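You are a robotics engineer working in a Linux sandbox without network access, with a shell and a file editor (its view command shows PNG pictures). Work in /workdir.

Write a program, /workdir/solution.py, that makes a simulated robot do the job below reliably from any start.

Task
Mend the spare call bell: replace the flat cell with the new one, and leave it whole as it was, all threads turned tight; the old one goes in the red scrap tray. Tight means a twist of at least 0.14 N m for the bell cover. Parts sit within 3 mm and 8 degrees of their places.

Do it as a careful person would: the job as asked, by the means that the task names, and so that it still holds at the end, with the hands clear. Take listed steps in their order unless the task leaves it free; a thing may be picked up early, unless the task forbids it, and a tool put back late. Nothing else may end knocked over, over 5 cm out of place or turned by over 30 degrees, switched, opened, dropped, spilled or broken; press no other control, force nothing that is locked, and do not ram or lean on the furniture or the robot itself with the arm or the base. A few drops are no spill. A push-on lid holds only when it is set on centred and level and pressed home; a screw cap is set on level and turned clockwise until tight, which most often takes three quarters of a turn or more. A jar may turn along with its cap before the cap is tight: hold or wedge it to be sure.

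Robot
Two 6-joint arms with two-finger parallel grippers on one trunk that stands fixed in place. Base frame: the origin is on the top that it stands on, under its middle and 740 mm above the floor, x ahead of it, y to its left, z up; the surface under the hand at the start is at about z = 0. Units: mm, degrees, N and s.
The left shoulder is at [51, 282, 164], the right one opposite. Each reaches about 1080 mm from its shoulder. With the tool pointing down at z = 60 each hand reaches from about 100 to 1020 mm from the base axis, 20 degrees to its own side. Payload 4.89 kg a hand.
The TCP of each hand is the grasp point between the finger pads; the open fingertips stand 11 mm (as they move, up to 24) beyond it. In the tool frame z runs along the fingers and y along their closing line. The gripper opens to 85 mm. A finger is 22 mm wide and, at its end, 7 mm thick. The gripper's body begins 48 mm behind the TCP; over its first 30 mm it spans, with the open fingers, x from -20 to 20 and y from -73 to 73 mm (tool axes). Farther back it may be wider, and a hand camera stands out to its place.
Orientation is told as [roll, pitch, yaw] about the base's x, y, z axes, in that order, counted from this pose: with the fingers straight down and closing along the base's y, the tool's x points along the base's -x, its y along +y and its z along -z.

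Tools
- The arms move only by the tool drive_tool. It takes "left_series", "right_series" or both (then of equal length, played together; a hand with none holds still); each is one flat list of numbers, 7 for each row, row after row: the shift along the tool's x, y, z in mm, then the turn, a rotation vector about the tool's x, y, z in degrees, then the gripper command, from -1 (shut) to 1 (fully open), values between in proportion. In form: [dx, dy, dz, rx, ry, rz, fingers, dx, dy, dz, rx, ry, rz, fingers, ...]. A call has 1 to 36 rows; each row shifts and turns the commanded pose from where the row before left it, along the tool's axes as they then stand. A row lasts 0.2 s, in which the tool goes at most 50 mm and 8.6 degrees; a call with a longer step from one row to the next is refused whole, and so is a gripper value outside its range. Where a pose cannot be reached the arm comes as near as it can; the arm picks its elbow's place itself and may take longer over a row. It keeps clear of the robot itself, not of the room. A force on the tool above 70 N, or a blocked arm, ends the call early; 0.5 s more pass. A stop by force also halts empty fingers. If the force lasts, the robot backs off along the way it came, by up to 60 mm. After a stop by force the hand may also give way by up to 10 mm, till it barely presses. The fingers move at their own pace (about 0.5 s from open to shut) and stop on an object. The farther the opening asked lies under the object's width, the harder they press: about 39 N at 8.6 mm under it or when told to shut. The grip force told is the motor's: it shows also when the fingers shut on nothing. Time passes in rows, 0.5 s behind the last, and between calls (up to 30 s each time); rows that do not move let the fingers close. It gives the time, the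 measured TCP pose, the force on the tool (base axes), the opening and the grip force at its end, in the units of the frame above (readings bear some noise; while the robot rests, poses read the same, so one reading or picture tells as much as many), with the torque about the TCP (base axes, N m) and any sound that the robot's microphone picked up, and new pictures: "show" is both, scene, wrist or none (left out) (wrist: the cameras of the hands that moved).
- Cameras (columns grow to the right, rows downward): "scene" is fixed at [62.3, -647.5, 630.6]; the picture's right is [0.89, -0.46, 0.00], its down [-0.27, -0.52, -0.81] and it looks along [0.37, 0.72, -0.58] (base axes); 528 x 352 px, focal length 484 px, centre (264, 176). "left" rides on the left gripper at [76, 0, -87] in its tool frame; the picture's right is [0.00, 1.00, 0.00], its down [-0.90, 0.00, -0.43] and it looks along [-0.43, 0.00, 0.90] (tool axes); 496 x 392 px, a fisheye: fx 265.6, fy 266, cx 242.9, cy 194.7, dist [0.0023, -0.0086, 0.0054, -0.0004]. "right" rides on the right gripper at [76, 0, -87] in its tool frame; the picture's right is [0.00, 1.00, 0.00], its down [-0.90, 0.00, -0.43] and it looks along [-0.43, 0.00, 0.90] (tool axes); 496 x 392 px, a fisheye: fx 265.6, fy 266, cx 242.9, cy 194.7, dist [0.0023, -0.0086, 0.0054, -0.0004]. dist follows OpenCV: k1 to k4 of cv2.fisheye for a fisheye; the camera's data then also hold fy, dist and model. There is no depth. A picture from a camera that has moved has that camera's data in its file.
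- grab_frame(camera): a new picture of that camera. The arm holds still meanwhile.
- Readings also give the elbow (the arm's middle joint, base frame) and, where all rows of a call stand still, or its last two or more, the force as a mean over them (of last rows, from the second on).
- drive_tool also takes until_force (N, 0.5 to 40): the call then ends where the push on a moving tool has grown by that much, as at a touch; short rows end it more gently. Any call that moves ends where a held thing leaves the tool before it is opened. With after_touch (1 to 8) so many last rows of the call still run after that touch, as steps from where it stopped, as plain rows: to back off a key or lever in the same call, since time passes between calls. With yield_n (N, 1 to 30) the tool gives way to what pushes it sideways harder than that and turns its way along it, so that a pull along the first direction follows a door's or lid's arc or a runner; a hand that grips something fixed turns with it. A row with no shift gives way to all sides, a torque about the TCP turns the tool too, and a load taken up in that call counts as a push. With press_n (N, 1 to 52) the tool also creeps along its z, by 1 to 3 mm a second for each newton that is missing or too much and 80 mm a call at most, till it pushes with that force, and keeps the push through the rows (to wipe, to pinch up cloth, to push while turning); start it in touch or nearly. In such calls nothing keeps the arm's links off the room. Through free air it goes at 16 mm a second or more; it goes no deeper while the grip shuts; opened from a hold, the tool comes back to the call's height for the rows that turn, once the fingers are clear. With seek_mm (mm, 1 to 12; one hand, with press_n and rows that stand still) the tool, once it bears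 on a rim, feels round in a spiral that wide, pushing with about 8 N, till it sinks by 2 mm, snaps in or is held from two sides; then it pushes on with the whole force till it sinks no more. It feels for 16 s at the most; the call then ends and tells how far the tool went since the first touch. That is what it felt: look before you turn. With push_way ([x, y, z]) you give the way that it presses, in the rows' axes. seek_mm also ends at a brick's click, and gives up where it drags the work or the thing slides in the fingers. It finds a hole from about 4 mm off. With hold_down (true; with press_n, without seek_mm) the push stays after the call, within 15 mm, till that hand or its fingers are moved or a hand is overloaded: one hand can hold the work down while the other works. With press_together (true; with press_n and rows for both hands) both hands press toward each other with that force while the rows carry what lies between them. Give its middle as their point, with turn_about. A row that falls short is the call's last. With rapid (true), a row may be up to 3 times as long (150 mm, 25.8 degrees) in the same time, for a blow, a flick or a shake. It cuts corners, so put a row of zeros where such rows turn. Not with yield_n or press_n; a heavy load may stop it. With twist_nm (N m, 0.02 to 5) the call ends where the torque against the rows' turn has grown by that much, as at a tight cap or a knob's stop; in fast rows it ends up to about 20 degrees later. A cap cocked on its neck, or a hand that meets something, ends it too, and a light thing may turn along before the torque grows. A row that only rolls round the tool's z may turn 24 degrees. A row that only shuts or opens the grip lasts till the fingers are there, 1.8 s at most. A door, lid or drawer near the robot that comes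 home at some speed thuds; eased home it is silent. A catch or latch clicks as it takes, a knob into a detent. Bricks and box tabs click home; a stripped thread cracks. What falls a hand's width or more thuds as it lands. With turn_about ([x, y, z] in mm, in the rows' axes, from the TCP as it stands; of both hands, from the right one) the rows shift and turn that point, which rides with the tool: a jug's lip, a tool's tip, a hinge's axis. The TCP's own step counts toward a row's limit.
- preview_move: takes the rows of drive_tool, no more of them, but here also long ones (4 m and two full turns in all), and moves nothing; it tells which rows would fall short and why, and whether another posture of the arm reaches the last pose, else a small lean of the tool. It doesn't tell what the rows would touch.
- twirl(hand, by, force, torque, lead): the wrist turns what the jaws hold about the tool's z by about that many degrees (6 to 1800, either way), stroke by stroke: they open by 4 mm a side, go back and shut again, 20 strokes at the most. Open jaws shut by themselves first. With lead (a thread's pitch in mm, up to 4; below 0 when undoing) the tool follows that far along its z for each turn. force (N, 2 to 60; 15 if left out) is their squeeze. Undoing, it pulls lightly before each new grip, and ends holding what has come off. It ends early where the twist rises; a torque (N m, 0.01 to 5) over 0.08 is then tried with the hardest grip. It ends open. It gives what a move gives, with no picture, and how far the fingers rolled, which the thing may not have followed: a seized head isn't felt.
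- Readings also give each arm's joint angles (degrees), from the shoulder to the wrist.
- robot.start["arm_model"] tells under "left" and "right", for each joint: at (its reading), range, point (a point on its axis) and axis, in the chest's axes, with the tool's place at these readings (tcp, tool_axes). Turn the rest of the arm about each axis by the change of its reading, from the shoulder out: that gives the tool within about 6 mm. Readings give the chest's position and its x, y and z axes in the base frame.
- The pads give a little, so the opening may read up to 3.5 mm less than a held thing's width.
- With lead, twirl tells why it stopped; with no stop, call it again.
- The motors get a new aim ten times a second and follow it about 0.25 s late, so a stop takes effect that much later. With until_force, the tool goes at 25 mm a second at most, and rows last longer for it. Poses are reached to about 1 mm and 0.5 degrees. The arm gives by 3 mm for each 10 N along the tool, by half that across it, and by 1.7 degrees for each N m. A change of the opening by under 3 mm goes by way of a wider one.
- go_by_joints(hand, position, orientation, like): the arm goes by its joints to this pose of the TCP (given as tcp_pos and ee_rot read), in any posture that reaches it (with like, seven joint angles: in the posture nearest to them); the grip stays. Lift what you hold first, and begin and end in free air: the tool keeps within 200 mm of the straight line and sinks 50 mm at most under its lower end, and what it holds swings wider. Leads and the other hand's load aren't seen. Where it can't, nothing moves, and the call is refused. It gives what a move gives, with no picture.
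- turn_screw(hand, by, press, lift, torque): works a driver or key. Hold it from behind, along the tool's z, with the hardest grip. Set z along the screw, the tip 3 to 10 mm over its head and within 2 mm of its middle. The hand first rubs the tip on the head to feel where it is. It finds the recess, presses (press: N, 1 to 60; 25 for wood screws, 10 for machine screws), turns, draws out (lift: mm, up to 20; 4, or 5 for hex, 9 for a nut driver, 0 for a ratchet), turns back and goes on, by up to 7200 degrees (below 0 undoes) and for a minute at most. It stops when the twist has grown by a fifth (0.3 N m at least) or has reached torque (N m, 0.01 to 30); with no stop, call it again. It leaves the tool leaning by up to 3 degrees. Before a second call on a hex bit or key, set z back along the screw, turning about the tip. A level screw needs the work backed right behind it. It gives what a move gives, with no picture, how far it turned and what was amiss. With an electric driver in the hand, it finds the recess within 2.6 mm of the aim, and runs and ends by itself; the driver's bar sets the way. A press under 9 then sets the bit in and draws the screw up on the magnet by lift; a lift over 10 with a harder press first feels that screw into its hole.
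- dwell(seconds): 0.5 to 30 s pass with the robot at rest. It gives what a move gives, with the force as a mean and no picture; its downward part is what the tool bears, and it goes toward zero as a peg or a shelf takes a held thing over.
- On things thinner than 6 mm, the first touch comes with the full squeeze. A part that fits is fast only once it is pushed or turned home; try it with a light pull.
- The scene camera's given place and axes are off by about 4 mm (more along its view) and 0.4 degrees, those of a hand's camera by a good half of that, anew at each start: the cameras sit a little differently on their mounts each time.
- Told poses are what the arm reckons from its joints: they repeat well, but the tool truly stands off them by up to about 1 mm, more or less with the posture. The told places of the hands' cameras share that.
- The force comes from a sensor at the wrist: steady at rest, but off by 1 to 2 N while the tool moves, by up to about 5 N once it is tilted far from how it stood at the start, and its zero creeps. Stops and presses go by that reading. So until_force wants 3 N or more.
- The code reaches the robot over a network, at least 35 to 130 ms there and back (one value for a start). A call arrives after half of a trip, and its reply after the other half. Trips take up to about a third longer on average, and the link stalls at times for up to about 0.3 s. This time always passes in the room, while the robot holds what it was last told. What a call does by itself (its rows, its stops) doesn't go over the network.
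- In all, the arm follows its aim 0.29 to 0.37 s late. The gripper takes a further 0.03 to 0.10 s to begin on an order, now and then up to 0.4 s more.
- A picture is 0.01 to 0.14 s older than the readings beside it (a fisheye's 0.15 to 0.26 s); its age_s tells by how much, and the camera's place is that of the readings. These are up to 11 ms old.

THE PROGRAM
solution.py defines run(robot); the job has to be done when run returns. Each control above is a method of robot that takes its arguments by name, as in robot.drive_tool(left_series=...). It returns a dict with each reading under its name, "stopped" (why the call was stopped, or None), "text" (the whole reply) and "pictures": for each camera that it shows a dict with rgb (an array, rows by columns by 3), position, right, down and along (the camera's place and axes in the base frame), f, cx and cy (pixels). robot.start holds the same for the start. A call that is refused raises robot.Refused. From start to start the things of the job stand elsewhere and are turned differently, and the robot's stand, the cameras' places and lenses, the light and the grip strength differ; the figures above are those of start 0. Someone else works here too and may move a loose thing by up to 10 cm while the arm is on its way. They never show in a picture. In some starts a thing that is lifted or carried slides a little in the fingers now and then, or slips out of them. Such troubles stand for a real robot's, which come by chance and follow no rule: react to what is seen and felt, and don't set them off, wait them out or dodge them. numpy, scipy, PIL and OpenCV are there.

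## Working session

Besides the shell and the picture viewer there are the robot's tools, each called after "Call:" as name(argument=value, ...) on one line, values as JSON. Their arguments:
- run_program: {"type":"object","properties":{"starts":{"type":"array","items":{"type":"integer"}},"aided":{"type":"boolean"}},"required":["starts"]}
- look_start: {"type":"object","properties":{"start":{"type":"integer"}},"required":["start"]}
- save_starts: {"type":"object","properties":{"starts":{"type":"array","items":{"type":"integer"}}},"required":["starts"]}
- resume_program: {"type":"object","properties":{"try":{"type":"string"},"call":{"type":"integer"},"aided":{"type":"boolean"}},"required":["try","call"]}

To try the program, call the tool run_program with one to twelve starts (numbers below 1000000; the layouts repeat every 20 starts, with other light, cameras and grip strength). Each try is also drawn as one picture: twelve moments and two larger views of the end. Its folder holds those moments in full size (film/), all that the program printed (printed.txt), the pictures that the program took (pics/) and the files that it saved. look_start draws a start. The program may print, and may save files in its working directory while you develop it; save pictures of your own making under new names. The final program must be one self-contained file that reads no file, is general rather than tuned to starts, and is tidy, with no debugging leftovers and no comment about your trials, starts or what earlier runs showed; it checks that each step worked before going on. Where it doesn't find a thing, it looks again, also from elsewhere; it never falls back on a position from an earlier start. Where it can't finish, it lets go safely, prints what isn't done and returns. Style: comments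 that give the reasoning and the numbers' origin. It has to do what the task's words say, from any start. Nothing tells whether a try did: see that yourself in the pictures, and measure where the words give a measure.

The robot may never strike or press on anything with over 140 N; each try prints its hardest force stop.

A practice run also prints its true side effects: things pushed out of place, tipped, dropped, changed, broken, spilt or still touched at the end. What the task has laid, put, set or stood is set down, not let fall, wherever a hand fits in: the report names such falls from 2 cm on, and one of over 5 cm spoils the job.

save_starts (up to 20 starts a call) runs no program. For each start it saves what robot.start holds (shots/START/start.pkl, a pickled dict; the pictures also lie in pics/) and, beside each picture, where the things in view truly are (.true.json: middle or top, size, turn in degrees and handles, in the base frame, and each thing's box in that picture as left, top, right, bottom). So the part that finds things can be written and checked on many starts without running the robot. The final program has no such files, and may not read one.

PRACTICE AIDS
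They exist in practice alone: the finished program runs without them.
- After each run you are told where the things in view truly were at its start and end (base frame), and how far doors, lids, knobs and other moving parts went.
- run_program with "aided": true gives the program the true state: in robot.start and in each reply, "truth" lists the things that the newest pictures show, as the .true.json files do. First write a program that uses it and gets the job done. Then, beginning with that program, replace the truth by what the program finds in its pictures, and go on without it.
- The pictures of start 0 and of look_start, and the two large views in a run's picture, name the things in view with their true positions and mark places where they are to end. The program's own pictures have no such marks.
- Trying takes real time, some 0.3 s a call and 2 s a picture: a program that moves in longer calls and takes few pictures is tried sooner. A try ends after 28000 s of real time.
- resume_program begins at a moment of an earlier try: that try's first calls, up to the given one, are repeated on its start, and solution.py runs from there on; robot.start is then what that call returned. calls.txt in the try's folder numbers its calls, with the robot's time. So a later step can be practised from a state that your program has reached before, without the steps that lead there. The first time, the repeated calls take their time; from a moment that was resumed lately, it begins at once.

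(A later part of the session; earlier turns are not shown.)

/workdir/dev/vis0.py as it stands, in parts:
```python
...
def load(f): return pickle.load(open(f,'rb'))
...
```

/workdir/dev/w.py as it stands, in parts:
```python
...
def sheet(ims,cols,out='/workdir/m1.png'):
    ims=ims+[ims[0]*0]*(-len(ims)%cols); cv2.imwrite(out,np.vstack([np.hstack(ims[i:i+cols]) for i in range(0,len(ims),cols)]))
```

```bash
cd /workdir; cat dev/w.py; ls runs/038_start97/film; ls runs | tail -15
```

```text
import sys,pickle,glob; sys.path.insert(0,'/workdir/dev')
from main import *
np.set_printoptions(precision=2,suppress=True,linewidth=200)
def V(f):
    d=pickle.load(open(f,'rb')); v=View(d,d['reading'][d['side']+'_gripper_width'],d.get('mount',np.zeros(6))); v.T={t['name']:t for t in d['truth']}; v.d=d; v.name=f.split('/')[-1][:-4]; return v
def show(v,c,half,px=380,gain=2.2,ticks=0):
    col=v.sample(v.colour,grid(np.array(c,float),0,px//2,2*half/px))
    im=(np.clip(col/gain,0,1)**0.7*255).astype(np.uint8)[:px,:px,::-1].copy()
    if ticks:
        for a in np.arange(-(half//ticks)*ticks,half,ticks):
            for b in np.arange(-(half//ticks)*ticks,half,ticks): cv2.circle(im,(int(px/2+b*px/2/half),int(px/2+a*px/2/half)),1,(0,255,255),-1)
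    cv2.putText(im,v.name,(3,14),0,0.5,(0,255,255),1)
    return im
def sheet(ims,cols,out='/workdir/m1.png'):
    ims=ims+[ims[0]*0]*(-len(ims)%cols); cv2.imwrite(out,np.vstack([np.hstack(ims[i:i+cols]) for i in range(0,len(ims),cols)]))
00_0s.png
01_27s.png
02_80s.png
03_103s.png
04_129s.png
05_166s.png
06_240s.png
07_299s.png
08_376s.png
09_464s.png
10_708s.png
11_812s.png
037_start93
037_start95
037_start96
038_start100
038_start113
038_start114
038_start115
038_start116
038_start117
038_start118
038_start119
038_start120
038_start97
038_start98
038_start99
```

```bash
cd /workdir; sed -n '/^404 /,$p' runs/038_start97/log.txt | cut -c1-170 | head -90; grep -n 'leaflet' runs/038_start97/log.txt; python3 - <<'E'
import sys; sys.path.insert(0,'/workdir/dev')
from w import *
for f in sorted(glob.glob('/workdir/runs/038_start97/*.pkl')):
    d=pickle.load(open(f,'rb'))
    for t in d['truth']:
        if 'leaflet' in t['name']: print(f[-22:], {k:v for k,v in t.items() if k!='box'})
E
```

```text
80:    T bell leaflet [544.0, 136.0, 133.0] -91.0 0
408:    T bell leaflet [570.0, 139.0, 133.0] -87.0 0
412:    T bell leaflet [604.0, 137.0, 133.0] -90.0 0
start97/004_survey.pkl {'name': 'bell leaflet', 'centre': [467.0, 131.0, 133.0], 'size': [420.0, 193.0, 265.0], 'yaw': -105.0, 'tilt': 0, 'foot_top_z': [0.0, 265.0]}
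start97/006_survey.pkl {'name': 'bell leaflet', 'centre': [467.0, 131.0, 133.0], 'size': [420.0, 193.0, 265.0], 'yaw': -105.0, 'tilt': 0, 'foot_top_z': [0.0, 265.0]}
rt97/008_find_bell.pkl {'name': 'bell leaflet', 'centre': [467.0, 131.0, 133.0], 'size': [420.0, 193.0, 265.0], 'yaw': -105.0, 'tilt': 0, 'foot_top_z': [0.0, 265.0]}
rt97/010_find_bell.pkl {'name': 'bell leaflet', 'centre': [467.0, 131.0, 133.0], 'size': [420.0, 193.0, 265.0], 'yaw': -105.0, 'tilt': 0, 'foot_top_z': [0.0, 265.0]}
art97/014_overview.pkl {'name': 'bell leaflet', 'centre': [467.0, 131.0, 133.0], 'size': [420.0, 193.0, 265.0], 'yaw': -105.0, 'tilt': 0, 'foot_top_z': [0.0, 265.0]}
art97/017_overview.pkl {'name': 'bell leaflet', 'centre': [467.0, 131.0, 133.0], 'size': [420.0, 193.0, 265.0], 'yaw': -105.0, 'tilt': 0, 'foot_top_z': [0.0, 265.0]}
art97/020_overview.pkl {'name': 'bell leaflet', 'centre': [467.0, 131.0, 133.0], 'size': [420.0, 193.0, 265.0], 'yaw': -105.0, 'tilt': 0, 'foot_top_z': [0.0, 265.0]}
rt97/022_find_bell.pkl {'name': 'bell leaflet', 'centre': [467.0, 131.0, 133.0], 'size': [420.0, 193.0, 265.0], 'yaw': -105.0, 'tilt': 0, 'foot_top_z': [0.0, 265.0]}
rt97/024_find_bell.pkl {'name': 'bell leaflet', 'centre': [467.0, 131.0, 133.0], 'size': [420.0, 193.0, 265.0], 'yaw': -105.0, 'tilt': 0, 'foot_top_z': [0.0, 265.0]}
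rt97/026_find_bell.pkl {'name': 'bell leaflet', 'centre': [467.0, 131.0, 133.0], 'size': [420.0, 193.0, 265.0], 'yaw': -105.0, 'tilt': 0, 'foot_top_z': [0.0, 265.0]}
rt97/028_find_bell.pkl {'name': 'bell leaflet', 'centre': [467.0, 131.0, 133.0], 'size': [420.0, 193.0, 265.0], 'yaw': -105.0, 'tilt': 0, 'foot_top_z': [0.0, 265.0]}
rt97/030_find_bell.pkl {'name': 'bell leaflet', 'centre': [467.0, 131.0, 133.0], 'size': [420.0, 193.0, 265.0], 'yaw': -105.0, 'tilt': 0, 'foot_top_z': [0.0, 265.0]}
rt97/032_find_bell.pkl {'name': 'bell leaflet', 'centre': [467.0, 131.0, 133.0], 'size': [420.0, 193.0, 265.0], 'yaw': -105.0, 'tilt': 0, 'foot_top_z': [0.0, 265.0]}
38_start97/036_new.pkl {'name': 'bell leaflet', 'centre': [467.0, 131.0, 133.0], 'size': [420.0, 193.0, 265.0], 'yaw': -105.0, 'tilt': 0, 'foot_top_z': [0.0, 265.0]}
art97/039_overview.pkl {'name': 'bell leaflet', 'centre': [467.0, 131.0, 133.0], 'size': [420.0, 193.0, 265.0], 'yaw': -105.0, 'tilt': 0, 'foot_top_z': [0.0, 265.0]}
38_start97/044_new.pkl {'name': 'bell leaflet', 'centre': [467.0, 131.0, 133.0], 'size': [420.0, 193.0, 265.0], 'yaw': -105.0, 'tilt': 0, 'foot_top_z': [0.0, 265.0]}
38_start97/063_new.pkl {'name': 'bell leaflet', 'centre': [467.0, 131.0, 133.0], 'size': [420.0, 193.0, 265.0], 'yaw': -105.0, 'tilt': 0, 'foot_top_z': [0.0, 265.0]}
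_start97/067_cover.pkl {'name': 'bell leaflet', 'centre': [467.0, 131.0, 133.0], 'size': [420.0, 193.0, 265.0], 'yaw': -105.0, 'tilt': 0, 'foot_top_z': [0.0, 265.0]}
art97/070_overview.pkl {'name': 'bell leaflet', 'centre': [467.0, 131.0, 133.0], 'size': [420.0, 193.0, 265.0], 'yaw': -105.0, 'tilt': 0, 'foot_top_z': [0.0, 265.0]}
_start97/074_cover.pkl {'name': 'bell leaflet', 'centre': [467.0, 131.0, 133.0], 'size': [420.0, 193.0, 265.0], 'yaw': -105.0, 'tilt': 0, 'foot_top_z': [0.0, 265.0]}
art97/077_overview.pkl {'name': 'bell leaflet', 'centre': [467.0, 131.0, 133.0], 'size': [420.0, 193.0, 265.0], 'yaw': -105.0, 'tilt': 0, 'foot_top_z': [0.0, 265.0]}
art97/080_overview.pkl {'name': 'bell leaflet', 'centre': [467.0, 131.0, 133.0], 'size': [420.0, 193.0, 265.0], 'yaw': -105.0, 'tilt': 0, 'foot_top_z': [0.0, 265.0]}
art97/083_overview.pkl {'name': 'bell leaflet', 'centre': [467.0, 131.0, 133.0], 'size': [420.0, 193.0, 265.0], 'yaw': -105.0, 'tilt': 0, 'foot_top_z': [0.0, 265.0]}
tart97/086_guesses.pkl {'name': 'bell leaflet', 'centre': [467.0, 131.0, 133.0], 'size': [420.0, 193.0, 265.0], 'yaw': -105.0, 'tilt': 0, 'foot_top_z': [0.0, 265.0]}
_start97/090_cover.pkl {'name': 'bell leaflet', 'centre': [544.0, 136.0, 133.0], 'size': [420.0, 193.0, 265.0], 'yaw': -91.0, 'tilt': 0, 'foot_top_z': [0.0, 265.0]}
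_start97/094_cover.pkl {'name': 'bell leaflet', 'centre': [544.0, 136.0, 133.0], 'size': [420.0, 193.0, 265.0], 'yaw': -91.0, 'tilt': 0, 'foot_top_z': [0.0, 265.0]}
_start97/098_cover.pkl {'name': 'bell leaflet', 'centre': [544.0, 136.0, 133.0], 'size': [420.0, 193.0, 265.0], 'yaw': -91.0, 'tilt': 0, 'foot_top_z': [0.0, 265.0]}
_start97/102_cover.pkl {'name': 'bell leaflet', 'centre': [544.0, 136.0, 133.0], 'size': [420.0, 193.0, 265.0], 'yaw': -91.0, 'tilt': 0, 'foot_top_z': [0.0, 265.0]}
_start97/106_cover.pkl {'name': 'bell leaflet', 'centre': [544.0, 136.0, 133.0], 'size': [420.0, 193.0, 265.0], 'yaw': -91.0, 'tilt': 0, 'foot_top_z': [0.0, 265.0]}
_start97/112_cover.pkl {'name': 'bell leaflet', 'centre': [544.0, 136.0, 133.0], 'size': [420.0, 193.0, 265.0], 'yaw': -91.0, 'tilt': 0, 'foot_top_z': [0.0, 265.0]}
tart97/155_unscrew.pkl {'name': 'bell leaflet', 'centre': [544.0, 136.0, 133.0], 'size': [420.0, 193.0, 265.0], 'yaw': -91.0, 'tilt': 0, 'foot_top_z': [0.0, 265.0]}
_start97/164_cover.pkl {'name': 'bell leaflet', 'centre': [544.0, 136.0, 133.0], 'size': [420.0, 193.0, 265.0], 'yaw': -91.0, 'tilt': 0, 'foot_top_z': [0.0, 265.0]}
38_start97/168_key.pkl {'name': 'bell leaflet', 'centre': [544.0, 136.0, 133.0], 'size': [420.0, 193.0, 265.0], 'yaw': -91.0, 'tilt': 0, 'foot_top_z': [0.0, 265.0]}
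art97/171_overview.pkl {'name': 'bell leaflet', 'centre': [544.0, 136.0, 133.0], 'size': [420.0, 193.0, 265.0], 'yaw': -91.0, 'tilt': 0, 'foot_top_z': [0.0, 265.0]}
38_start97/175_key.pkl {'name': 'bell leaflet', 'centre': [544.0, 136.0, 133.0], 'size': [420.0, 193.0, 265.0], 'yaw': -91.0, 'tilt': 0, 'foot_top_z': [0.0, 265.0]}
38_start97/195_key.pkl {'name': 'bell leaflet', 'centre': [544.0, 136.0, 133.0], 'size': [420.0, 193.0, 265.0], 'yaw': -91.0, 'tilt': 0, 'foot_top_z': [0.0, 265.0]}
start97/199_switch.pkl {'name': 'bell leaflet', 'centre': [544.0, 136.0, 133.0], 'size': [420.0, 193.0, 265.0], 'yaw': -91.0, 'tilt': 0, 'foot_top_z': [0.0, 265.0]}
art97/202_overview.pkl {'name': 'bell leaflet', 'centre': [544.0, 136.0, 133.0], 'size': [420.0, 193.0, 265.0], 'yaw': -91.0, 'tilt': 0, 'foot_top_z': [0.0, 265.0]}
start97/206_switch.pkl {'name': 'bell leaflet', 'centre': [544.0, 136.0, 133.0], 'size': [420.0, 193.0, 265.0], 'yaw': -91.0, 'tilt': 0, 'foot_top_z': [0.0, 265.0]}
start97/223_switch.pkl {'name': 'bell leaflet', 'centre': [544.0, 136.0, 133.0], 'size': [420.0, 193.0, 265.0], 'yaw': -91.0, 'tilt': 0, 'foot_top_z': [0.0, 265.0]}
8_start97/227_tray.pkl {'name': 'bell leaflet', 'centre': [544.0, 136.0, 133.0], 'size': [420.0, 193.0, 265.0], 'yaw': -91.0, 'tilt': 0, 'foot_top_z': [0.0, 265.0]}
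38_start97/231_old.pkl {'name': 'bell leaflet', 'centre': [544.0, 136.0, 133.0], 'size': [420.0, 193.0, 265.0], 'yaw': -91.0, 'tilt': 0, 'foot_top_z': [0.0, 265.0]}
/235_look_into_bay.pkl {'name': 'bell leaflet', 'centre': [544.0, 136.0, 133.0], 'size': [420.0, 193.0, 265.0], 'yaw': -91.0, 'tilt': 0, 'foot_top_z': [0.0, 265.0]}
8_start97/262_tray.pkl {'name': 'bell leaflet', 'centre': [544.0, 136.0, 133.0], 'size': [420.0, 193.0, 265.0], 'yaw': -91.0, 'tilt': 0, 'foot_top_z': [0.0, 265.0]}
38_start97/266_new.pkl {'name': 'bell leaflet', 'centre': [544.0, 136.0, 133.0], 'size': [420.0, 193.0, 265.0], 'yaw': -91.0, 'tilt': 0, 'foot_top_z': [0.0, 265.0]}
/270_look_into_bay.pkl {'name': 'bell leaflet', 'centre': [544.0, 136.0, 133.0], 'size': [420.0, 193.0, 265.0], 'yaw': -91.0, 'tilt': 0, 'foot_top_z': [0.0, 265.0]}
7/274_fit_new_cell.pkl {'name': 'bell leaflet', 'centre': [544.0, 136.0, 133.0], 'size': [420.0, 193.0, 265.0], 'yaw': -91.0, 'tilt': 0, 'foot_top_z': [0.0, 265.0]}
7/281_fit_new_cell.pkl {'name': 'bell leaflet', 'centre': [544.0, 136.0, 133.0], 'size': [420.0, 193.0, 265.0], 'yaw': -91.0, 'tilt': 0, 'foot_top_z': [0.0, 265.0]}
38_start97/289_new.pkl {'name': 'bell leaflet', 'centre': [544.0, 136.0, 133.0], 'size': [420.0, 193.0, 265.0], 'yaw': -91.0, 'tilt': 0, 'foot_top_z': [0.0, 265.0]}
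/293_look_into_bay.pkl {'name': 'bell leaflet', 'centre': [544.0, 136.0, 133.0], 'size': [420.0, 193.0, 265.0], 'yaw': -91.0, 'tilt': 0, 'foot_top_z': [0.0, 265.0]}
38_start97/303_new.pkl {'name': 'bell leaflet', 'centre': [544.0, 136.0, 133.0], 'size': [420.0, 193.0, 265.0], 'yaw': -91.0, 'tilt': 0, 'foot_top_z': [0.0, 265.0]}
start97/307_switch.pkl {'name': 'bell leaflet', 'centre': [544.0, 136.0, 133.0], 'size': [420.0, 193.0, 265.0], 'yaw': -91.0, 'tilt': 0, 'foot_top_z': [0.0, 265.0]}
start97/311_switch.pkl {'name': 'bell leaflet', 'centre': [544.0, 136.0, 133.0], 'size': [420.0, 193.0, 265.0], 'yaw': -91.0, 'tilt': 0, 'foot_top_z': [0.0, 265.0]}
start97/315_switch.pkl {'name': 'bell leaflet', 'centre': [544.0, 136.0, 133.0], 'size': [420.0, 193.0, 265.0], 'yaw': -91.0, 'tilt': 0, 'foot_top_z': [0.0, 265.0]}
start97/339_switch.pkl {'name': 'bell leaflet', 'centre': [544.0, 136.0, 133.0], 'size': [420.0, 193.0, 265.0], 'yaw': -91.0, 'tilt': 0, 'foot_top_z': [0.0, 265.0]}
38_start97/343_key.pkl {'name': 'bell leaflet', 'centre': [544.0, 136.0, 133.0], 'size': [420.0, 193.0, 265.0], 'yaw': -91.0, 'tilt': 0, 'foot_top_z': [0.0, 265.0]}
38_start97/347_key.pkl {'name': 'bell leaflet', 'centre': [544.0, 136.0, 133.0], 'size': [420.0, 193.0, 265.0], 'yaw': -91.0, 'tilt': 0, 'foot_top_z': [0.0, 265.0]}
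38_start97/351_key.pkl {'name': 'bell leaflet', 'centre': [544.0, 136.0, 133.0], 'size': [420.0, 193.0, 265.0], 'yaw': -91.0, 'tilt': 0, 'foot_top_z': [0.0, 265.0]}
38_start97/368_key.pkl {'name': 'bell leaflet', 'centre': [544.0, 136.0, 133.0], 'size': [420.0, 193.0, 265.0], 'yaw': -91.0, 'tilt': 0, 'foot_top_z': [0.0, 265.0]}
_start97/372_cover.pkl {'name': 'bell leaflet', 'centre': [544.0, 136.0, 133.0], 'size': [420.0, 193.0, 265.0], 'yaw': -91.0, 'tilt': 0, 'foot_top_z': [0.0, 265.0]}
38_start97/376_key.pkl {'name': 'bell leaflet', 'centre': [544.0, 136.0, 133.0], 'size': [420.0, 193.0, 265.0], 'yaw': -91.0, 'tilt': 0, 'foot_top_z': [0.0, 265.0]}
_start97/380_cover.pkl {'name': 'bell leaflet', 'centre': [544.0, 136.0, 133.0], 'size': [420.0, 193.0, 265.0], 'yaw': -91.0, 'tilt': 0, 'foot_top_z': [0.0, 265.0]}
_start97/384_cover.pkl {'name': 'bell leaflet', 'centre': [544.0, 136.0, 133.0], 'size': [420.0, 193.0, 265.0], 'yaw': -91.0, 'tilt': 0, 'foot_top_z': [0.0, 265.0]}
_start97/406_cover.pkl {'name': 'bell leaflet', 'centre': [544.0, 136.0, 133.0], 'size': [420.0, 193.0, 265.0], 'yaw': -91.0, 'tilt': 0, 'foot_top_z': [0.0, 265.0]}
art97/409_overview.pkl {'name': 'bell leaflet', 'centre': [544.0, 136.0, 133.0], 'size': [420.0, 193.0, 265.0], 'yaw': -91.0, 'tilt': 0, 'foot_top_z': [0.0, 265.0]}
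art97/412_overview.pkl {'name': 'bell leaflet', 'centre': [544.0, 136.0, 133.0], 'size': [420.0, 193.0, 265.0], 'yaw': -91.0, 'tilt': 0, 'foot_top_z': [0.0, 265.0]}
art97/415_overview.pkl {'name': 'bell leaflet', 'centre': [544.0, 136.0, 133.0], 'size': [420.0, 193.0, 265.0], 'yaw': -91.0, 'tilt': 0, 'foot_top_z': [0.0, 265.0]}
_start97/422_cover.pkl {'name': 'bell leaflet', 'centre': [570.0, 139.0, 133.0], 'size': [420.0, 193.0, 265.0], 'yaw': -87.0, 'tilt': 0, 'foot_top_z': [0.0, 265.0]}
_start97/426_cover.pkl {'name': 'bell leaflet', 'centre': [604.0, 137.0, 133.0], 'size': [420.0, 193.0, 265.0], 'yaw': -90.0, 'tilt': 0, 'foot_top_z': [0.0, 265.0]}
_start97/430_cover.pkl {'name': 'bell leaflet', 'centre': [604.0, 137.0, 133.0], 'size': [420.0, 193.0, 265.0], 'yaw': -90.0, 'tilt': 0, 'foot_top_z': [0.0, 265.0]}
_start97/434_cover.pkl {'name': 'bell leaflet', 'centre': [604.0, 137.0, 133.0], 'size': [420.0, 193.0, 265.0], 'yaw': -90.0, 'tilt': 0, 'foot_top_z': [0.0, 265.0]}
_start97/438_cover.pkl {'name': 'bell leaflet', 'centre': [604.0, 137.0, 133.0], 'size': [420.0, 193.0, 265.0], 'yaw': -90.0, 'tilt': 0, 'foot_top_z': [0.0, 265.0]}
_start97/442_cover.pkl {'name': 'bell leaflet', 'centre': [604.0, 137.0, 133.0], 'size': [420.0, 193.0, 265.0], 'yaw': -90.0, 'tilt': 0, 'foot_top_z': [0.0, 265.0]}
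_start97/446_cover.pkl {'name': 'bell leaflet', 'centre': [604.0, 137.0, 133.0], 'size': [420.0, 193.0, 265.0], 'yaw': -90.0, 'tilt': 0, 'foot_top_z': [0.0, 265.0]}
_start97/451_cover.pkl {'name': 'bell leaflet', 'centre': [604.0, 137.0, 133.0], 'size': [420.0, 193.0, 265.0], 'yaw': -90.0, 'tilt': 0, 'foot_top_z': [0.0, 265.0]}
_start97/455_cover.pkl {'name': 'bell leaflet', 'centre': [604.0, 137.0, 133.0], 'size': [420.0, 193.0, 265.0], 'yaw': -90.0, 'tilt': 0, 'foot_top_z': [0.0, 265.0]}
_start97/461_cover.pkl {'name': 'bell leaflet', 'centre': [604.0, 137.0, 133.0], 'size': [420.0, 193.0, 265.0], 'yaw': -90.0, 'tilt': 0, 'foot_top_z': [0.0, 265.0]}
```

View /workdir/runs/038_start97/film/11_812s.png

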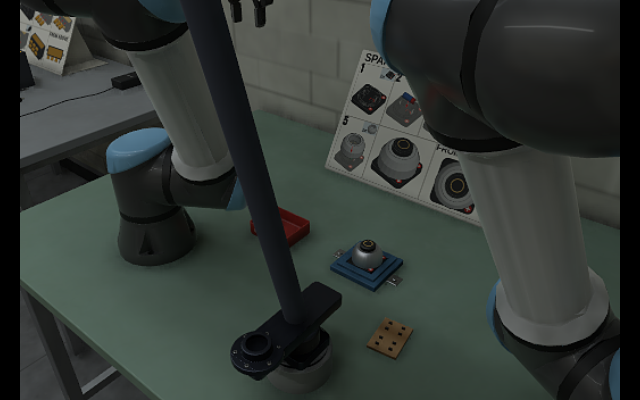

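View /workdir/runs/038_start97/film/00_0s.png

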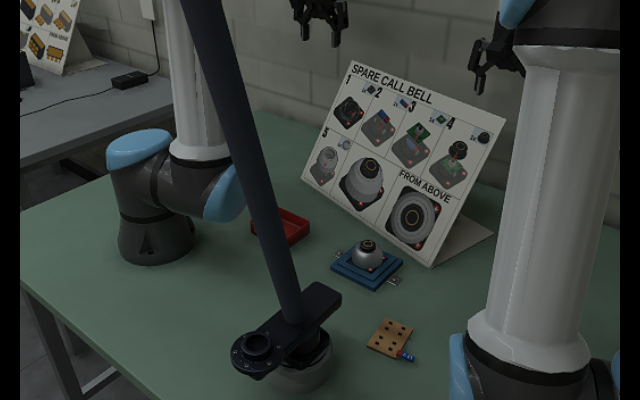

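```bash
cd /workdir; ls runs/038_start97 | grep -v pkl; sed -n '66,100p' runs/038_start97/log.txt | cut -c1-150; echo ...; sed -n '398,418p' runs/038_start97/log.txt | cut -c1-150; echo; echo "other runs in which a bystander moved:"; grep -H "    T " runs/*/log.txt | grep -vE "T (bell cover|bell key|switch board|new cell|flat cell|bell foot)" | cut -c1-120
```

```text
calls.txt
film
film.png
log.txt
pics
printed.txt
solution.py
70 141.1 drive r [234.8, 50.0, 261.2] [0.1, -0.1, 0.0] F [-0.2, -0.6, -0.4] w 20.1 0.0 []
73 146.4 drive r [218.1, 85.7, 118.5] [0.4, 0.3, 135.1] F [0.4, -0.6, 0.3] w 20.1 0.0 []
74 147.4 drive r [218.1, 85.7, 118.6] [0.4, 0.3, 135.0] F [-0.1, -0.5, 0.1] w 20.1 0.0 []
  see cover 0.55 [253.7, 51.0, 20.0] 0.0
76 152.6 drive r [234.8, 49.6, 259.1] [0.3, 0.0, 0.2] F [-0.3, -0.5, -0.4] w 20.1 0.1 []
77 153.5 drive r [234.8, 49.5, 259.1] [0.3, 0.0, 0.2] F [-0.2, -0.5, -0.4] w 20.1 0.1 []
79 157.5 drive r [234.8, 49.5, 259.7] [-0.1, 0.1, -90.0] F [0.0, -1.0, -0.7] w 20.1 0.0 []
80 158.4 drive r [234.8, 49.5, 259.6] [-0.1, 0.1, -90.0] F [0.0, -0.9, -0.5] w 20.1 0.1 []
82 164.8 drive r [235.0, 49.1, 259.8] [0.0, -0.1, 89.7] F [-0.4, -0.6, -0.3] w 20.1 0.2 []
83 165.8 drive r [235.0, 49.1, 259.8] [0.0, -0.1, 89.7] F [-0.2, -0.8, -0.7] w 20.1 0.0 []
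85 169.7 drive r [250.2, -58.8, 380.8] [-0.3, 27.9, -0.3] F [-0.6, -0.9, -0.3] w 20.1 0.1 []
86 170.7 drive r [250.2, -58.8, 380.7] [-0.3, 27.9, -0.2] F [-0.8, -0.7, -0.1] w 20.1 0.1 []
89 175.9 drive r [439.9, 66.5, 85.6] [0.2, 24.9, 0.2] F [-1.6, -0.9, 2.3] w 20.1 0.0 []
90 176.9 drive r [440.1, 66.5, 85.4] [0.2, 24.8, 0.2] F [-1.8, -0.8, 1.7] w 20.1 0.0 []
    T bell leaflet [544.0, 136.0, 133.0] -91.0 0
  see cover NONE (0.12603987753391266, array([325.67321346,  84.45908882,   0.        ]))
93 184.0 drive r [218.8, 86.7, 118.2] [0.4, -0.2, 135.3] F [-0.2, -0.5, -0.5] w 20.1 0.1 []
94 184.9 drive r [218.8, 86.7, 118.1] [0.4, -0.2, 135.2] F [-0.1, -0.3, -0.4] w 20.1 0.1 []
  see cover 0.56 [253.9, 51.0, 20.0] 0.0
97 188.7 drive r [281.4, 67.2, 85.6] [0.0, 45.0, 179.8] F [-1.6, 0.5, 0.2] w 20.1 0.1 []
98 189.7 drive r [281.4, 67.1, 85.6] [0.0, 45.0, 179.8] F [-1.6, 0.4, 0.3] w 20.1 0.1 []
  see cover NONE (0.1787736862897873, array([413.42321346,  25.58408882,   0.        ]))
101 193.7 drive r [217.7, 85.4, 117.4] [-0.1, 0.2, 135.2] F [-0.1, -0.4, -0.2] w 20.1 0.1 []
102 194.7 drive r [217.7, 85.4, 117.3] [-0.1, 0.2, 135.2] F [-0.4, -0.5, -0.2] w 20.1 0.1 []
  see cover 0.53 [254.1, 51.2, 20.0] 0.0
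105 202.3 drive r [419.2, 13.9, 85.1] [-0.2, 25.1, -45.2] F [-0.4, -0.2, -0.4] w 20.1 0.0 []
106 203.3 drive r [419.1, 13.9, 85.2] [-0.1, 25.1, -45.2] F [0.0, -0.1, -0.5] w 20.1 0.1 []
  see cover NONE (0.10236290097236633, array([325.11071346,  82.20908882,   0.        ]))
    no right [218.5, 15.6, 118.0] -135.0 0
    no right [200.9, -2.0, 90.3] -135.0 25
111 208.0 drive r [253.5, -33.7, 84.6] [0.0, 45.2, -89.9] F [0.1, 0.2, -1.1] w 20.1 0.0 []
112 208.9 drive r [253.6, -33.7, 84.5] [0.0, 45.1, -89.9] F [0.0, 0.5, -1.4] w 20.1 0.1 []
  see cover 0.54 [254.8, 50.8, 20.0] 0.0
  grip right cover 23.21 [253.9, 51.0, 43.0] 0.0 0.0 57
  chose [234.8, -77.9, 23.0] 0.0 0.0 crowd 0
...
408 720.3 drive r [234.8, 49.9, 259.8] [0.4, -0.2, 0.0] F [-0.2, -0.5, -0.5] w 75.5 0.1 []
409 721.2 drive r [234.8, 50.0, 259.7] [0.4, -0.2, 0.1] F [-0.1, -0.3, -0.3] w 75.5 0.1 []
411 725.3 drive r [234.7, 49.9, 259.6] [-0.3, -0.3, -90.2] F [-0.1, -0.7, -0.3] w 75.5 0.1 []
412 726.3 drive r [234.7, 49.8, 259.6] [-0.3, -0.3, -90.1] F [0.0, -0.6, -0.3] w 75.5 0.0 []
414 732.6 drive r [234.6, 50.1, 259.8] [-0.3, -0.2, 89.6] F [-0.3, -0.6, -0.3] w 75.5 0.1 []
415 733.6 drive r [234.6, 50.1, 259.8] [-0.3, -0.2, 89.6] F [-0.2, -0.3, -0.2] w 75.5 0.0 []
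417 737.5 drive r [250.2, -59.7, 380.4] [-0.1, 28.3, 0.3] F [-0.7, -0.4, 0.5] w 75.5 0.1 []
418 738.5 drive r [250.1, -59.7, 380.3] [-0.1, 28.3, 0.3] F [-0.7, -0.4, 0.5] w 75.5 0.1 []
421 744.0 drive r [510.4, 48.9, 98.7] [-0.1, 0.0, 0.2] F [-2.0, 0.1, 0.8] w 76.2 1.2 []
422 745.0 drive r [510.4, 48.9, 98.7] [-0.1, 0.0, 0.2] F [-1.9, -0.1, 0.8] w 76.2 0.8 []
    T bell leaflet [570.0, 139.0, 133.0] -87.0 0
  see cover 0.4 [494.2, 47.3, 0.0] 0.0
425 746.8 drive r [542.0, 47.8, 98.8] [0.0, 0.3, -0.1] F [-8.9, -0.4, 3.5] w 76.2 0.3 []
426 747.7 drive r [542.0, 47.8, 98.8] [0.0, 0.3, -0.1] F [-9.4, -0.3, 3.6] w 76.2 0.8 []
    T bell leaflet [604.0, 137.0, 133.0] -90.0 0
  see cover NONE (0.3880756199359894, array([524.61071346,  49.02158882,   0.        ]))
429 755.2 drive r [459.6, 24.3, 95.9] [-0.4, -0.2, 89.8] F [-0.6, -0.4, -0.2] w 75.5 0.0 []
430 756.2 drive r [459.4, 24.4, 95.9] [-0.4, -0.2, 89.8] F [-0.5, -0.3, -0.1] w 75.5 0.1 []
  see cover NONE (0.18117296695709229, array([488.42321346,  10.58408882,   0.        ]))
433 760.5 drive r [219.1, 86.8, 117.5] [0.1, 0.2, 135.2] F [-0.3, -0.4, -0.3] w 75.5 0.0 []
434 761.5 drive r [219.2, 86.8, 117.5] [0.1, 0.2, 135.1] F [-0.1, -0.7, -0.2] w 75.5 0.1 []

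other runs in which a bystander moved:
runs/019_start18/log.txt:    T survey bell key [205.0, 0.0, 49.0] -90.0 0
runs/019_start18/log.txt:    T survey new cell [49.0, -142.0, 5.0] -138.0 0
runs/019_start18/log.txt:    T survey bell cover [205.0, 0.0, 34.0] -90.0 0
runs/019_start18/log.txt:    T survey bell leaflet [403.0, 120.0, 133.0] -95.0 0
runs/019_start18/log.txt:    T survey bell foot [205.0, 0.0, 24.0] -90.0 0
runs/019_start18/log.txt:    T survey cell rest [185.0, -160.0, 5.0] -90.0 0
runs/019_start18/log.txt:    T survey scrap tray [185.0, 200.0, 15.0] -90.0 0
runs/019_start18/log.txt:    T cover_held switch board [205.0, 0.0, 39.0] -88.0 0
runs/019_start18/log.txt:    T cover_held bell cover [144.0, -96.0, 20.0] 85.0 1
runs/019_start18/log.txt:    T cover_left bell cover [145.0, -95.0, 14.0] 85.0 0
runs/019_start18/log.txt:    T key_held bell key [144.0, 100.0, 13.0] -87.0 0
runs/019_start18/log.txt:    T key_left bell key [144.0, 101.0, 7.0] -87.0 0
runs/019_start18/log.txt:    T board_held switch board [214.0, 110.0, 12.0] -89.0 0
runs/019_start18/log.txt:    T board_held flat cell [205.0, -1.0, 25.0] -89.0 0
runs/019_start18/log.txt:    T board_left switch board [214.0, 110.0, 7.0] -89.0 0
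runs/019_start7/log.txt:    T survey bell key [355.0, 50.0, 49.0] -90.0 0
runs/019_start7/log.txt:    T survey new cell [269.0, -172.0, 5.0] -158.0 0
runs/019_start7/log.txt:    T survey bell cover [355.0, 50.0, 34.0] -90.0 0
runs/019_start7/log.txt:    T survey bell foot [355.0, 50.0, 24.0] -90.0 0
runs/019_start7/log.txt:    T survey cell rest [335.0, -110.0, 5.0] -90.0 0
runs/019_start7/log.txt:    T survey bell leaflet [535.0, 106.0, 133.0] -101.0 0
runs/019_start7/log.txt:    T survey scrap tray [335.0, 250.0, 15.0] -90.0 0
runs/019_start7/log.txt:    T cover_held bell key [355.0, 49.0, 49.0] -86.0 0
runs/019_start7/log.txt:    T cover_held bell cover [295.0, -45.0, 19.0] 89.0 1
runs/019_start7/log.txt:    T cover_left switch board [355.0, 50.0, 39.0] -87.0 0
runs/019_start7/log.txt:    T cover_left bell cover [295.0, -45.0, 14.0] 89.0 0
runs/019_start7/log.txt:    T key_held bell key [296.0, 150.0, 12.0] -86.0 0
runs/019_start7/log.txt:    T key_left bell key [296.0, 150.0, 7.0] -86.0 0
runs/019_start7/log.txt:    T board_held switch board [265.0, 90.0, 14.0] -89.0 1
runs/019_start7/log.txt:    T board_left switch board [265.0, 90.0, 7.0] -90.0 0
runs/019_start7/log.txt:    T bay flat cell [355.0, 49.0, 25.0] -90.0 0
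runs/019_start7/log.txt:    T pulled flat cell [355.0, 49.0, 43.0] -89.0 2
runs/019_start7/log.txt:    T fail flat cell [355.0, 50.0, 31.0] -89.0 27
runs/021_start11/log.txt:    T survey bell key [355.0, 50.0, 49.0] -90.0 0
runs/021_start11/log.txt:    T survey new cell [444.0, -174.0, 5.0] -100.0 0
runs/021_start11/log.txt:    T survey bell cover [355.0, 50.0, 34.0] -90.0 0
runs/021_start11/log.txt:    T survey bell foot [355.0, 50.0, 24.0] -90.0 0
runs/021_start11/log.txt:    T survey cell rest [335.0, -110.0, 5.0] -90.0 0
runs/021_start11/log.txt:    T survey scrap tray [335.0, 250.0, 15.0] -90.0 0
runs/021_start11/log.txt:    T survey bell leaflet [552.0, 174.0, 133.0] -102.0 0
runs/021_start11/log.txt:    T cover_held switch board [355.0, 50.0, 39.0] -88.0 0
runs/021_start11/log.txt:    T cover_held bell cover [295.0, -45.0, 20.0] 90.0 0
runs/021_start11/log.txt:    T cover_left bell cover [295.0, -45.0, 14.0] 90.0 0
runs/021_start11/log.txt:    T key_held bell key [264.0, 24.0, 13.0] -88.0 1
runs/021_start11/log.txt:    T key_left bell key [265.0, 24.0, 7.0] -88.0 0
runs/021_start11/log.txt:    T board_held switch board [265.0, 95.0, 14.0] -90.0 1
runs/021_start11/log.txt:    T board_held flat cell [355.0, 49.0, 25.0] -90.0 0
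runs/021_start11/log.txt:    T board_left switch board [265.0, 95.0, 7.0] -90.0 0
runs/021_start11/log.txt:    T pulled flat cell [355.0, 49.0, 43.0] -89.0 1
runs/021_start11/log.txt:    T tray flat cell [334.0, 249.0, 56.0] -94.0 1
runs/021_start11/log.txt:    T tray bell foot [355.0, 51.0, 24.0] -90.0 0
runs/021_start11/log.txt:    T intray flat cell [335.0, 249.0, 21.0] -94.0 1
runs/021_start11/log.txt:    T trayed flat cell [336.0, 249.0, 9.0] -92.0 3
runs/021_start11/log.txt:    T cell_held new cell [445.0, -174.0, 45.0] -100.0 8
runs/021_start11/log.txt:    T leancell new cell [216.0, 99.0, 5.0] -90.0 11
runs/021_start11/log.txt:    T leancell_held new cell [216.0, 99.0, 50.0] -90.0 9
runs/021_start11/log.txt:    T leancell_bay new cell [355.0, 51.0, 39.0] -90.0 9
runs/021_start11/log.txt:    T inserted new cell [354.0, 49.0, 27.0] -90.0 10
runs/021_start11/log.txt:    T inserted bell foot [354.0, 49.0, 24.0] -90.0 0
runs/021_start11/log.txt:    T board_held switch board [354.0, 49.0, 49.0] -90.0 0
runs/021_start11/log.txt:    T board_left switch board [354.0, 49.0, 39.0] -90.0 0
runs/021_start11/log.txt:    T key_held bell key [354.0, 49.0, 60.0] -88.0 0
runs/021_start11/log.txt:    T key_left bell key [354.0, 49.0, 49.0] -88.0 0
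runs/021_start11/log.txt:    T cover_held bell cover [355.0, 48.0, 75.0] 90.0 0
runs/021_start11/log.txt:    T end bell cover [355.0, 50.0, 34.0] 91.0 0
runs/021_start12/log.txt:    T survey bell key [305.0, -50.0, 49.0] -90.0 0
runs/021_start12/log.txt:    T survey new cell [316.0, -109.0, 9.0] -172.0 17
runs/021_start12/log.txt:    T survey bell cover [305.0, -50.0, 34.0] -90.0 0
runs/021_start12/log.txt:    T survey bell foot [305.0, -50.0, 24.0] -90.0 0
runs/021_start12/log.txt:    T survey bell leaflet [551.0, -88.0, 133.0] -83.0 0
runs/021_start12/log.txt:    T survey scrap tray [285.0, 150.0, 15.0] -90.0 0
runs/021_start12/log.txt:    T survey cell rest [285.0, -210.0, 5.0] -90.0 0
runs/021_start12/log.txt:    T cover_held bell key [245.0, 44.0, 37.0] 173.0 0
runs/021_start12/log.txt:    T cover_held bell cover [245.0, 44.0, 25.0] -90.0 0
runs/021_start12/log.txt:    T cover_held bell foot [245.0, 44.0, 12.0] 172.0 0
runs/021_start12/log.txt:    T key_held bell key [215.0, -27.0, 37.0] 173.0 0
runs/021_start12/log.txt:    T key_held bell cover [215.0, -27.0, 25.0] -92.0 0
runs/021_start12/log.txt:    T key_held bell foot [215.0, -27.0, 12.0] 170.0 0
runs/021_start14/log.txt:    T survey bell key [255.0, -100.0, 49.0] -90.0 0
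runs/021_start14/log.txt:    T survey new cell [113.0, -248.0, 5.0] -121.0 0
runs/021_start14/log.txt:    T survey bell cover [255.0, -100.0, 34.0] -90.0 0
runs/021_start14/log.txt:    T survey bell leaflet [460.0, -40.0, 133.0] -86.0 0
runs/021_start14/log.txt:    T survey bell foot [255.0, -100.0, 24.0] -90.0 0
runs/021_start14/log.txt:    T survey scrap tray [235.0, 100.0, 15.0] -90.0 0
runs/021_start14/log.txt:    T survey cell rest [235.0, -260.0, 5.0] -90.0 0
runs/021_start14/log.txt:    T cover_held bell key [194.0, -5.0, 37.0] 172.0 0
runs/021_start14/log.txt:    T cover_held bell cover [194.0, -6.0, 24.0] 91.0 0
runs/021_start14/log.txt:    T cover_held bell foot [194.0, -6.0, 12.0] 172.0 0
runs/021_start14/log.txt:    T key_held bell key [166.0, -76.0, 37.0] 172.0 0
runs/021_start14/log.txt:    T key_held bell cover [166.0, -75.0, 24.0] 91.0 0
runs/021_start14/log.txt:    T key_held bell foot [166.0, -75.0, 12.0] 172.0 0
runs/021_start18/log.txt:    T survey bell key [205.0, 0.0, 49.0] -90.0 0
runs/021_start18/log.txt:    T survey new cell [49.0, -142.0, 5.0] -138.0 0
runs/021_start18/log.txt:    T survey bell cover [205.0, 0.0, 34.0] -90.0 0
runs/021_start18/log.txt:    T survey bell leaflet [403.0, 120.0, 133.0] -95.0 0
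runs/021_start18/log.txt:    T survey bell foot [205.0, 0.0, 24.0] -90.0 0
runs/021_start18/log.txt:    T survey cell rest [185.0, -160.0, 5.0] -90.0 0
runs/021_start18/log.txt:    T survey scrap tray [185.0, 200.0, 15.0] -90.0 0
runs/021_start18/log.txt:    T cover_held switch board [205.0, 0.0, 39.0] -87.0 0
runs/021_start18/log.txt:    T cover_held bell cover [145.0, -95.0, 21.0] 90.0 0
runs/021_start18/log.txt:    T cover_left bell cover [145.0, -95.0, 14.0] 90.0 0
runs/021_start18/log.txt:    T key_held bell key [145.0, 100.0, 13.0] -87.0 0
runs/021_start18/log.txt:    T key_left bell key [145.0, 101.0, 7.0] -87.0 0
runs/021_start18/log.txt:    T board_held switch board [215.0, 110.0, 13.0] -90.0 1
runs/021_start18/log.txt:    T board_held flat cell [205.0, 0.0, 25.0] -90.0 0
runs/021_start18/log.txt:    T board_left switch board [215.0, 110.0, 7.0] -90.0 0
runs/021_start18/log.txt:    T pulled flat cell [205.0, -1.0, 43.0] -89.0 0
runs/021_start18/log.txt:    T tray flat cell [185.0, 199.0, 56.0] -93.0 0
runs/021_start18/log.txt:    T tray bell foot [205.0, 2.0, 27.0] -89.0 6
runs/021_start18/log.txt:    T intray flat cell [185.0, 199.0, 20.0] -93.0 0
runs/021_start18/log.txt:    T trayed flat cell [186.0, 199.0, 9.0] -93.0 11
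runs/022_start21/log.txt:    T survey bell key [255.0, -100.0, 49.0] -90.0 0
runs/022_start21/log.txt:    T survey new cell [389.0, -158.0, 5.0] 157.0 0
runs/022_start21/log.txt:    T survey bell cover [255.0, -100.0, 34.0] -90.0 0
runs/022_start21/log.txt:    T survey bell foot [255.0, -100.0, 24.0] -90.0 0
runs/022_start21/log.txt:    T survey scrap tray [235.0, 100.0, 15.0] -90.0 0
runs/022_start21/log.txt:    T survey bell leaflet [556.0, -164.0, 133.0] -91.0 0
runs/022_start21/log.txt:    T back cell rest [235.0, -260.0, 5.0] -90.0 0
runs/022_start23/log.txt:    T survey bell key [355.0, -100.0, 49.0] -90.0 0
runs/022_start23/log.txt:    T survey new cell [272.0, -27.0, 5.0] 52.0 0
runs/022_start23/log.txt:    T survey bell cover [355.0, -100.0, 34.0] -90.0 0
runs/022_start23/log.txt:    T survey bell foot [355.0, -100.0, 24.0] -90.0 0
runs/022_start23/log.txt:    T survey scrap tray [335.0, 100.0, 15.0] -90.0 0
runs/022_start23/log.txt:    T survey cell rest [335.0, -260.0, 5.0] -90.0 0
runs/022_start23/log.txt:    T survey bell leaflet [613.0, -153.0, 133.0] -74.0 0
runs/022_start25/log.txt:    T survey bell key [255.0, -50.0, 49.0] -90.0 0
runs/022_start25/log.txt:    T survey new cell [103.0, -99.0, 5.0] 143.0 0
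runs/022_start25/log.txt:    T survey bell cover [255.0, -50.0, 34.0] -90.0 0
runs/022_start25/log.txt:    T survey bell leaflet [454.0, 84.0, 133.0] -84.0 0
runs/022_start25/log.txt:    T survey bell foot [255.0, -50.0, 24.0] -90.0 0
runs/022_start25/log.txt:    T survey scrap tray [235.0, 150.0, 15.0] -90.0 0
runs/022_start25/log.txt:    T survey cell rest [235.0, -210.0, 5.0] -90.0 0
runs/022_start29/log.txt:    T survey bell key [255.0, -50.0, 49.0] -90.0 0
runs/022_start29/log.txt:    T survey new cell [418.0, -202.0, 5.0] -92.0 0
runs/022_start29/log.txt:    T survey bell cover [255.0, -50.0, 34.0] -90.0 0
runs/022_start29/log.txt:    T survey bell leaflet [481.0, 65.0, 133.0] -83.0 0
runs/022_start29/log.txt:    T survey bell foot [255.0, -50.0, 24.0] -90.0 0
runs/022_start29/log.txt:    T survey scrap tray [235.0, 150.0, 15.0] -90.0 0
runs/022_start29/log.txt:    T survey cell rest [235.0, -210.0, 5.0] -90.0 0
runs/022_start30/log.txt:    T survey bell key [355.0, 50.0, 49.0] -90.0 0
runs/022_start30/log.txt:    T survey new cell [210.0, 45.0, 5.0] -108.0 0
runs/022_start30/log.txt:    T survey bell cover [355.0, 50.0, 34.0] -90.0 0
runs/022_start30/log.txt:    T survey bell foot [355.0, 50.0, 24.0] -90.0 0
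runs/022_start30/log.txt:    T survey cell rest [335.0, -110.0, 5.0] -90.0 0
runs/022_start30/log.txt:    T survey bell leaflet [599.0, 15.0, 133.0] -79.0 0
runs/022_start30/log.txt:    T survey scrap tray [335.0, 250.0, 15.0] -90.0 0
runs/022_start33/log.txt:    T survey bell key [355.0, -50.0, 49.0] -90.0 0
runs/022_start33/log.txt:    T survey new cell [471.0, -92.0, 5.0] 54.0 0
runs/022_start33/log.txt:    T survey bell cover [355.0, -50.0, 34.0] -90.0 0
runs/022_start33/log.txt:    T survey bell foot [355.0, -50.0, 24.0] -90.0 0
runs/022_start33/log.txt:    T survey scrap tray [335.0, 150.0, 15.0] -90.0 0
runs/022_start33/log.txt:    T survey cell rest [335.0, -210.0, 5.0] -90.0 0
runs/022_start33/log.txt:    T high bell leaflet [660.0, -19.0, 133.0] -87.0 0
runs/022_start34/log.txt:    T survey bell key [255.0, -100.0, 49.0] -90.0 0
runs/022_start34/log.txt:    T survey new cell [113.0, -248.0, 5.0] -121.0 0
runs/022_start34/log.txt:    T survey bell cover [255.0, -100.0, 34.0] -90.0 0
runs/022_start34/log.txt:    T survey bell leaflet [460.0, -40.0, 133.0] -86.0 0
runs/022_start34/log.txt:    T survey bell foot [255.0, -100.0, 24.0] -90.0 0
runs/022_start34/log.txt:    T survey scrap tray [235.0, 100.0, 15.0] -90.0 0
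runs/022_start34/log.txt:    T back cell rest [235.0, -260.0, 5.0] -90.0 0
runs/022_start36/log.txt:    T survey bell key [255.0, -50.0, 49.0] -90.0 0
runs/022_start36/log.txt:    T survey new cell [315.0, 74.0, 5.0] -20.0 0
runs/022_start36/log.txt:    T survey bell cover [255.0, -50.0, 34.0] -90.0 0
runs/022_start36/log.txt:    T survey bell leaflet [462.0, 30.0, 133.0] -92.0 0
runs/022_start36/log.txt:    T survey bell foot [255.0, -50.0, 24.0] -90.0 0
runs/022_start36/log.txt:    T survey scrap tray [235.0, 150.0, 15.0] -90.0 0
runs/022_start36/log.txt:    T survey cell rest [235.0, -210.0, 5.0] -90.0 0
runs/022_start37/log.txt:    T survey bell key [255.0, 50.0, 49.0] -90.0 0
runs/022_start37/log.txt:    T survey new cell [110.0, -118.0, 8.0] 108.0 20
runs/022_start37/log.txt:    T survey bell cover [255.0, 50.0, 34.0] -90.0 0
runs/022_start37/log.txt:    T survey bell leaflet [467.0, 131.0, 133.0] -105.0 0
runs/022_start37/log.txt:    T survey bell foot [255.0, 50.0, 24.0] -90.0 0
runs/022_start37/log.txt:    T survey cell rest [131.0, -79.0, 5.0] -83.0 0
runs/022_start37/log.txt:    T survey scrap tray [235.0, 250.0, 15.0] -90.0 0
runs/022_start38/log.txt:    T survey bell key [205.0, 0.0, 49.0] -90.0 0
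runs/022_start38/log.txt:    T survey new cell [49.0, -142.0, 5.0] -138.0 0
runs/022_start38/log.txt:    T survey bell cover [205.0, 0.0, 34.0] -90.0 0
runs/022_start38/log.txt:    T survey bell leaflet [403.0, 120.0, 133.0] -95.0 0
runs/022_start38/log.txt:    T survey bell foot [205.0, 0.0, 24.0] -90.0 0
runs/022_start38/log.txt:    T survey cell rest [185.0, -160.0, 5.0] -90.0 0
runs/022_start38/log.txt:    T survey scrap tray [185.0, 200.0, 15.0] -90.0 0
runs/025_start41/log.txt:    T scrap tray [237.0, 97.0, 15.0] -90.0 0
runs/028_start52/log.txt:    T scrap tray [286.0, 147.0, 15.0] -90.0 0
runs/029_start44/log.txt:    T scrap tray [286.0, 148.0, 15.0] -90.0 0
runs/029_start49/log.txt:    T scrap tray [236.0, 147.0, 15.0] -90.0 0
runs/030_start59/log.txt:    T scrap tray [236.0, 147.0, 15.0] -90.0 0
runs/031_start74/log.txt:    T scrap tray [236.0, 97.0, 15.0] -90.0 0
runs/031_start94/log.txt:    T scrap tray [236.0, 98.0, 15.0] -90.0 0
runs/032_start64/log.txt:    T scrap tray [286.0, 148.0, 15.0] -90.0 0
runs/032_start65/log.txt:    T scrap tray [236.0, 148.0, 15.0] -90.0 0
runs/032_start72/log.txt:    T scrap tray [286.0, 148.0, 15.0] -90.0 0
runs/036_start81/log.txt:    T scrap tray [236.0, 98.0, 15.0] -90.0 0
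runs/036_start84/log.txt:    T scrap tray [286.0, 148.0, 15.0] -90.0 0
runs/037_start79/log.txt:    T scrap tray [235.0, 148.0, 15.0] -90.0 0
runs/038_start116/log.txt:    T scrap tray [236.0, 148.0, 15.0] -90.0 0
runs/038_start97/log.txt:    T bell leaflet [544.0, 136.0, 133.0] -91.0 0
runs/038_start97/log.txt:    T bell leaflet [570.0, 139.0, 133.0] -87.0 0
runs/038_start97/log.txt:    T bell leaflet [604.0, 137.0, 133.0] -90.0 0
runs/038_start99/log.txt:    T scrap tray [237.0, 147.0, 15.0] -90.0 0
```

```bash
cd /workdir; python3 - <<'E'
import sys; sys.path.insert(0,'/workdir/dev')
from w import *
ims=[]
for n in ['067_cover','074_cover','077_overview','086_guesses','090_cover','406_cover']:
    d=pickle.load(open('/workdir/runs/038_start97/%s.pkl'%n,'rb'))
    im=d['rgb'][:,:,::-1].copy(); cv2.putText(im,n,(3,14),0,0.5,(0,255,255),1); ims.append(im)
sheet(ims,3)
E
```

```text
(no output)
```

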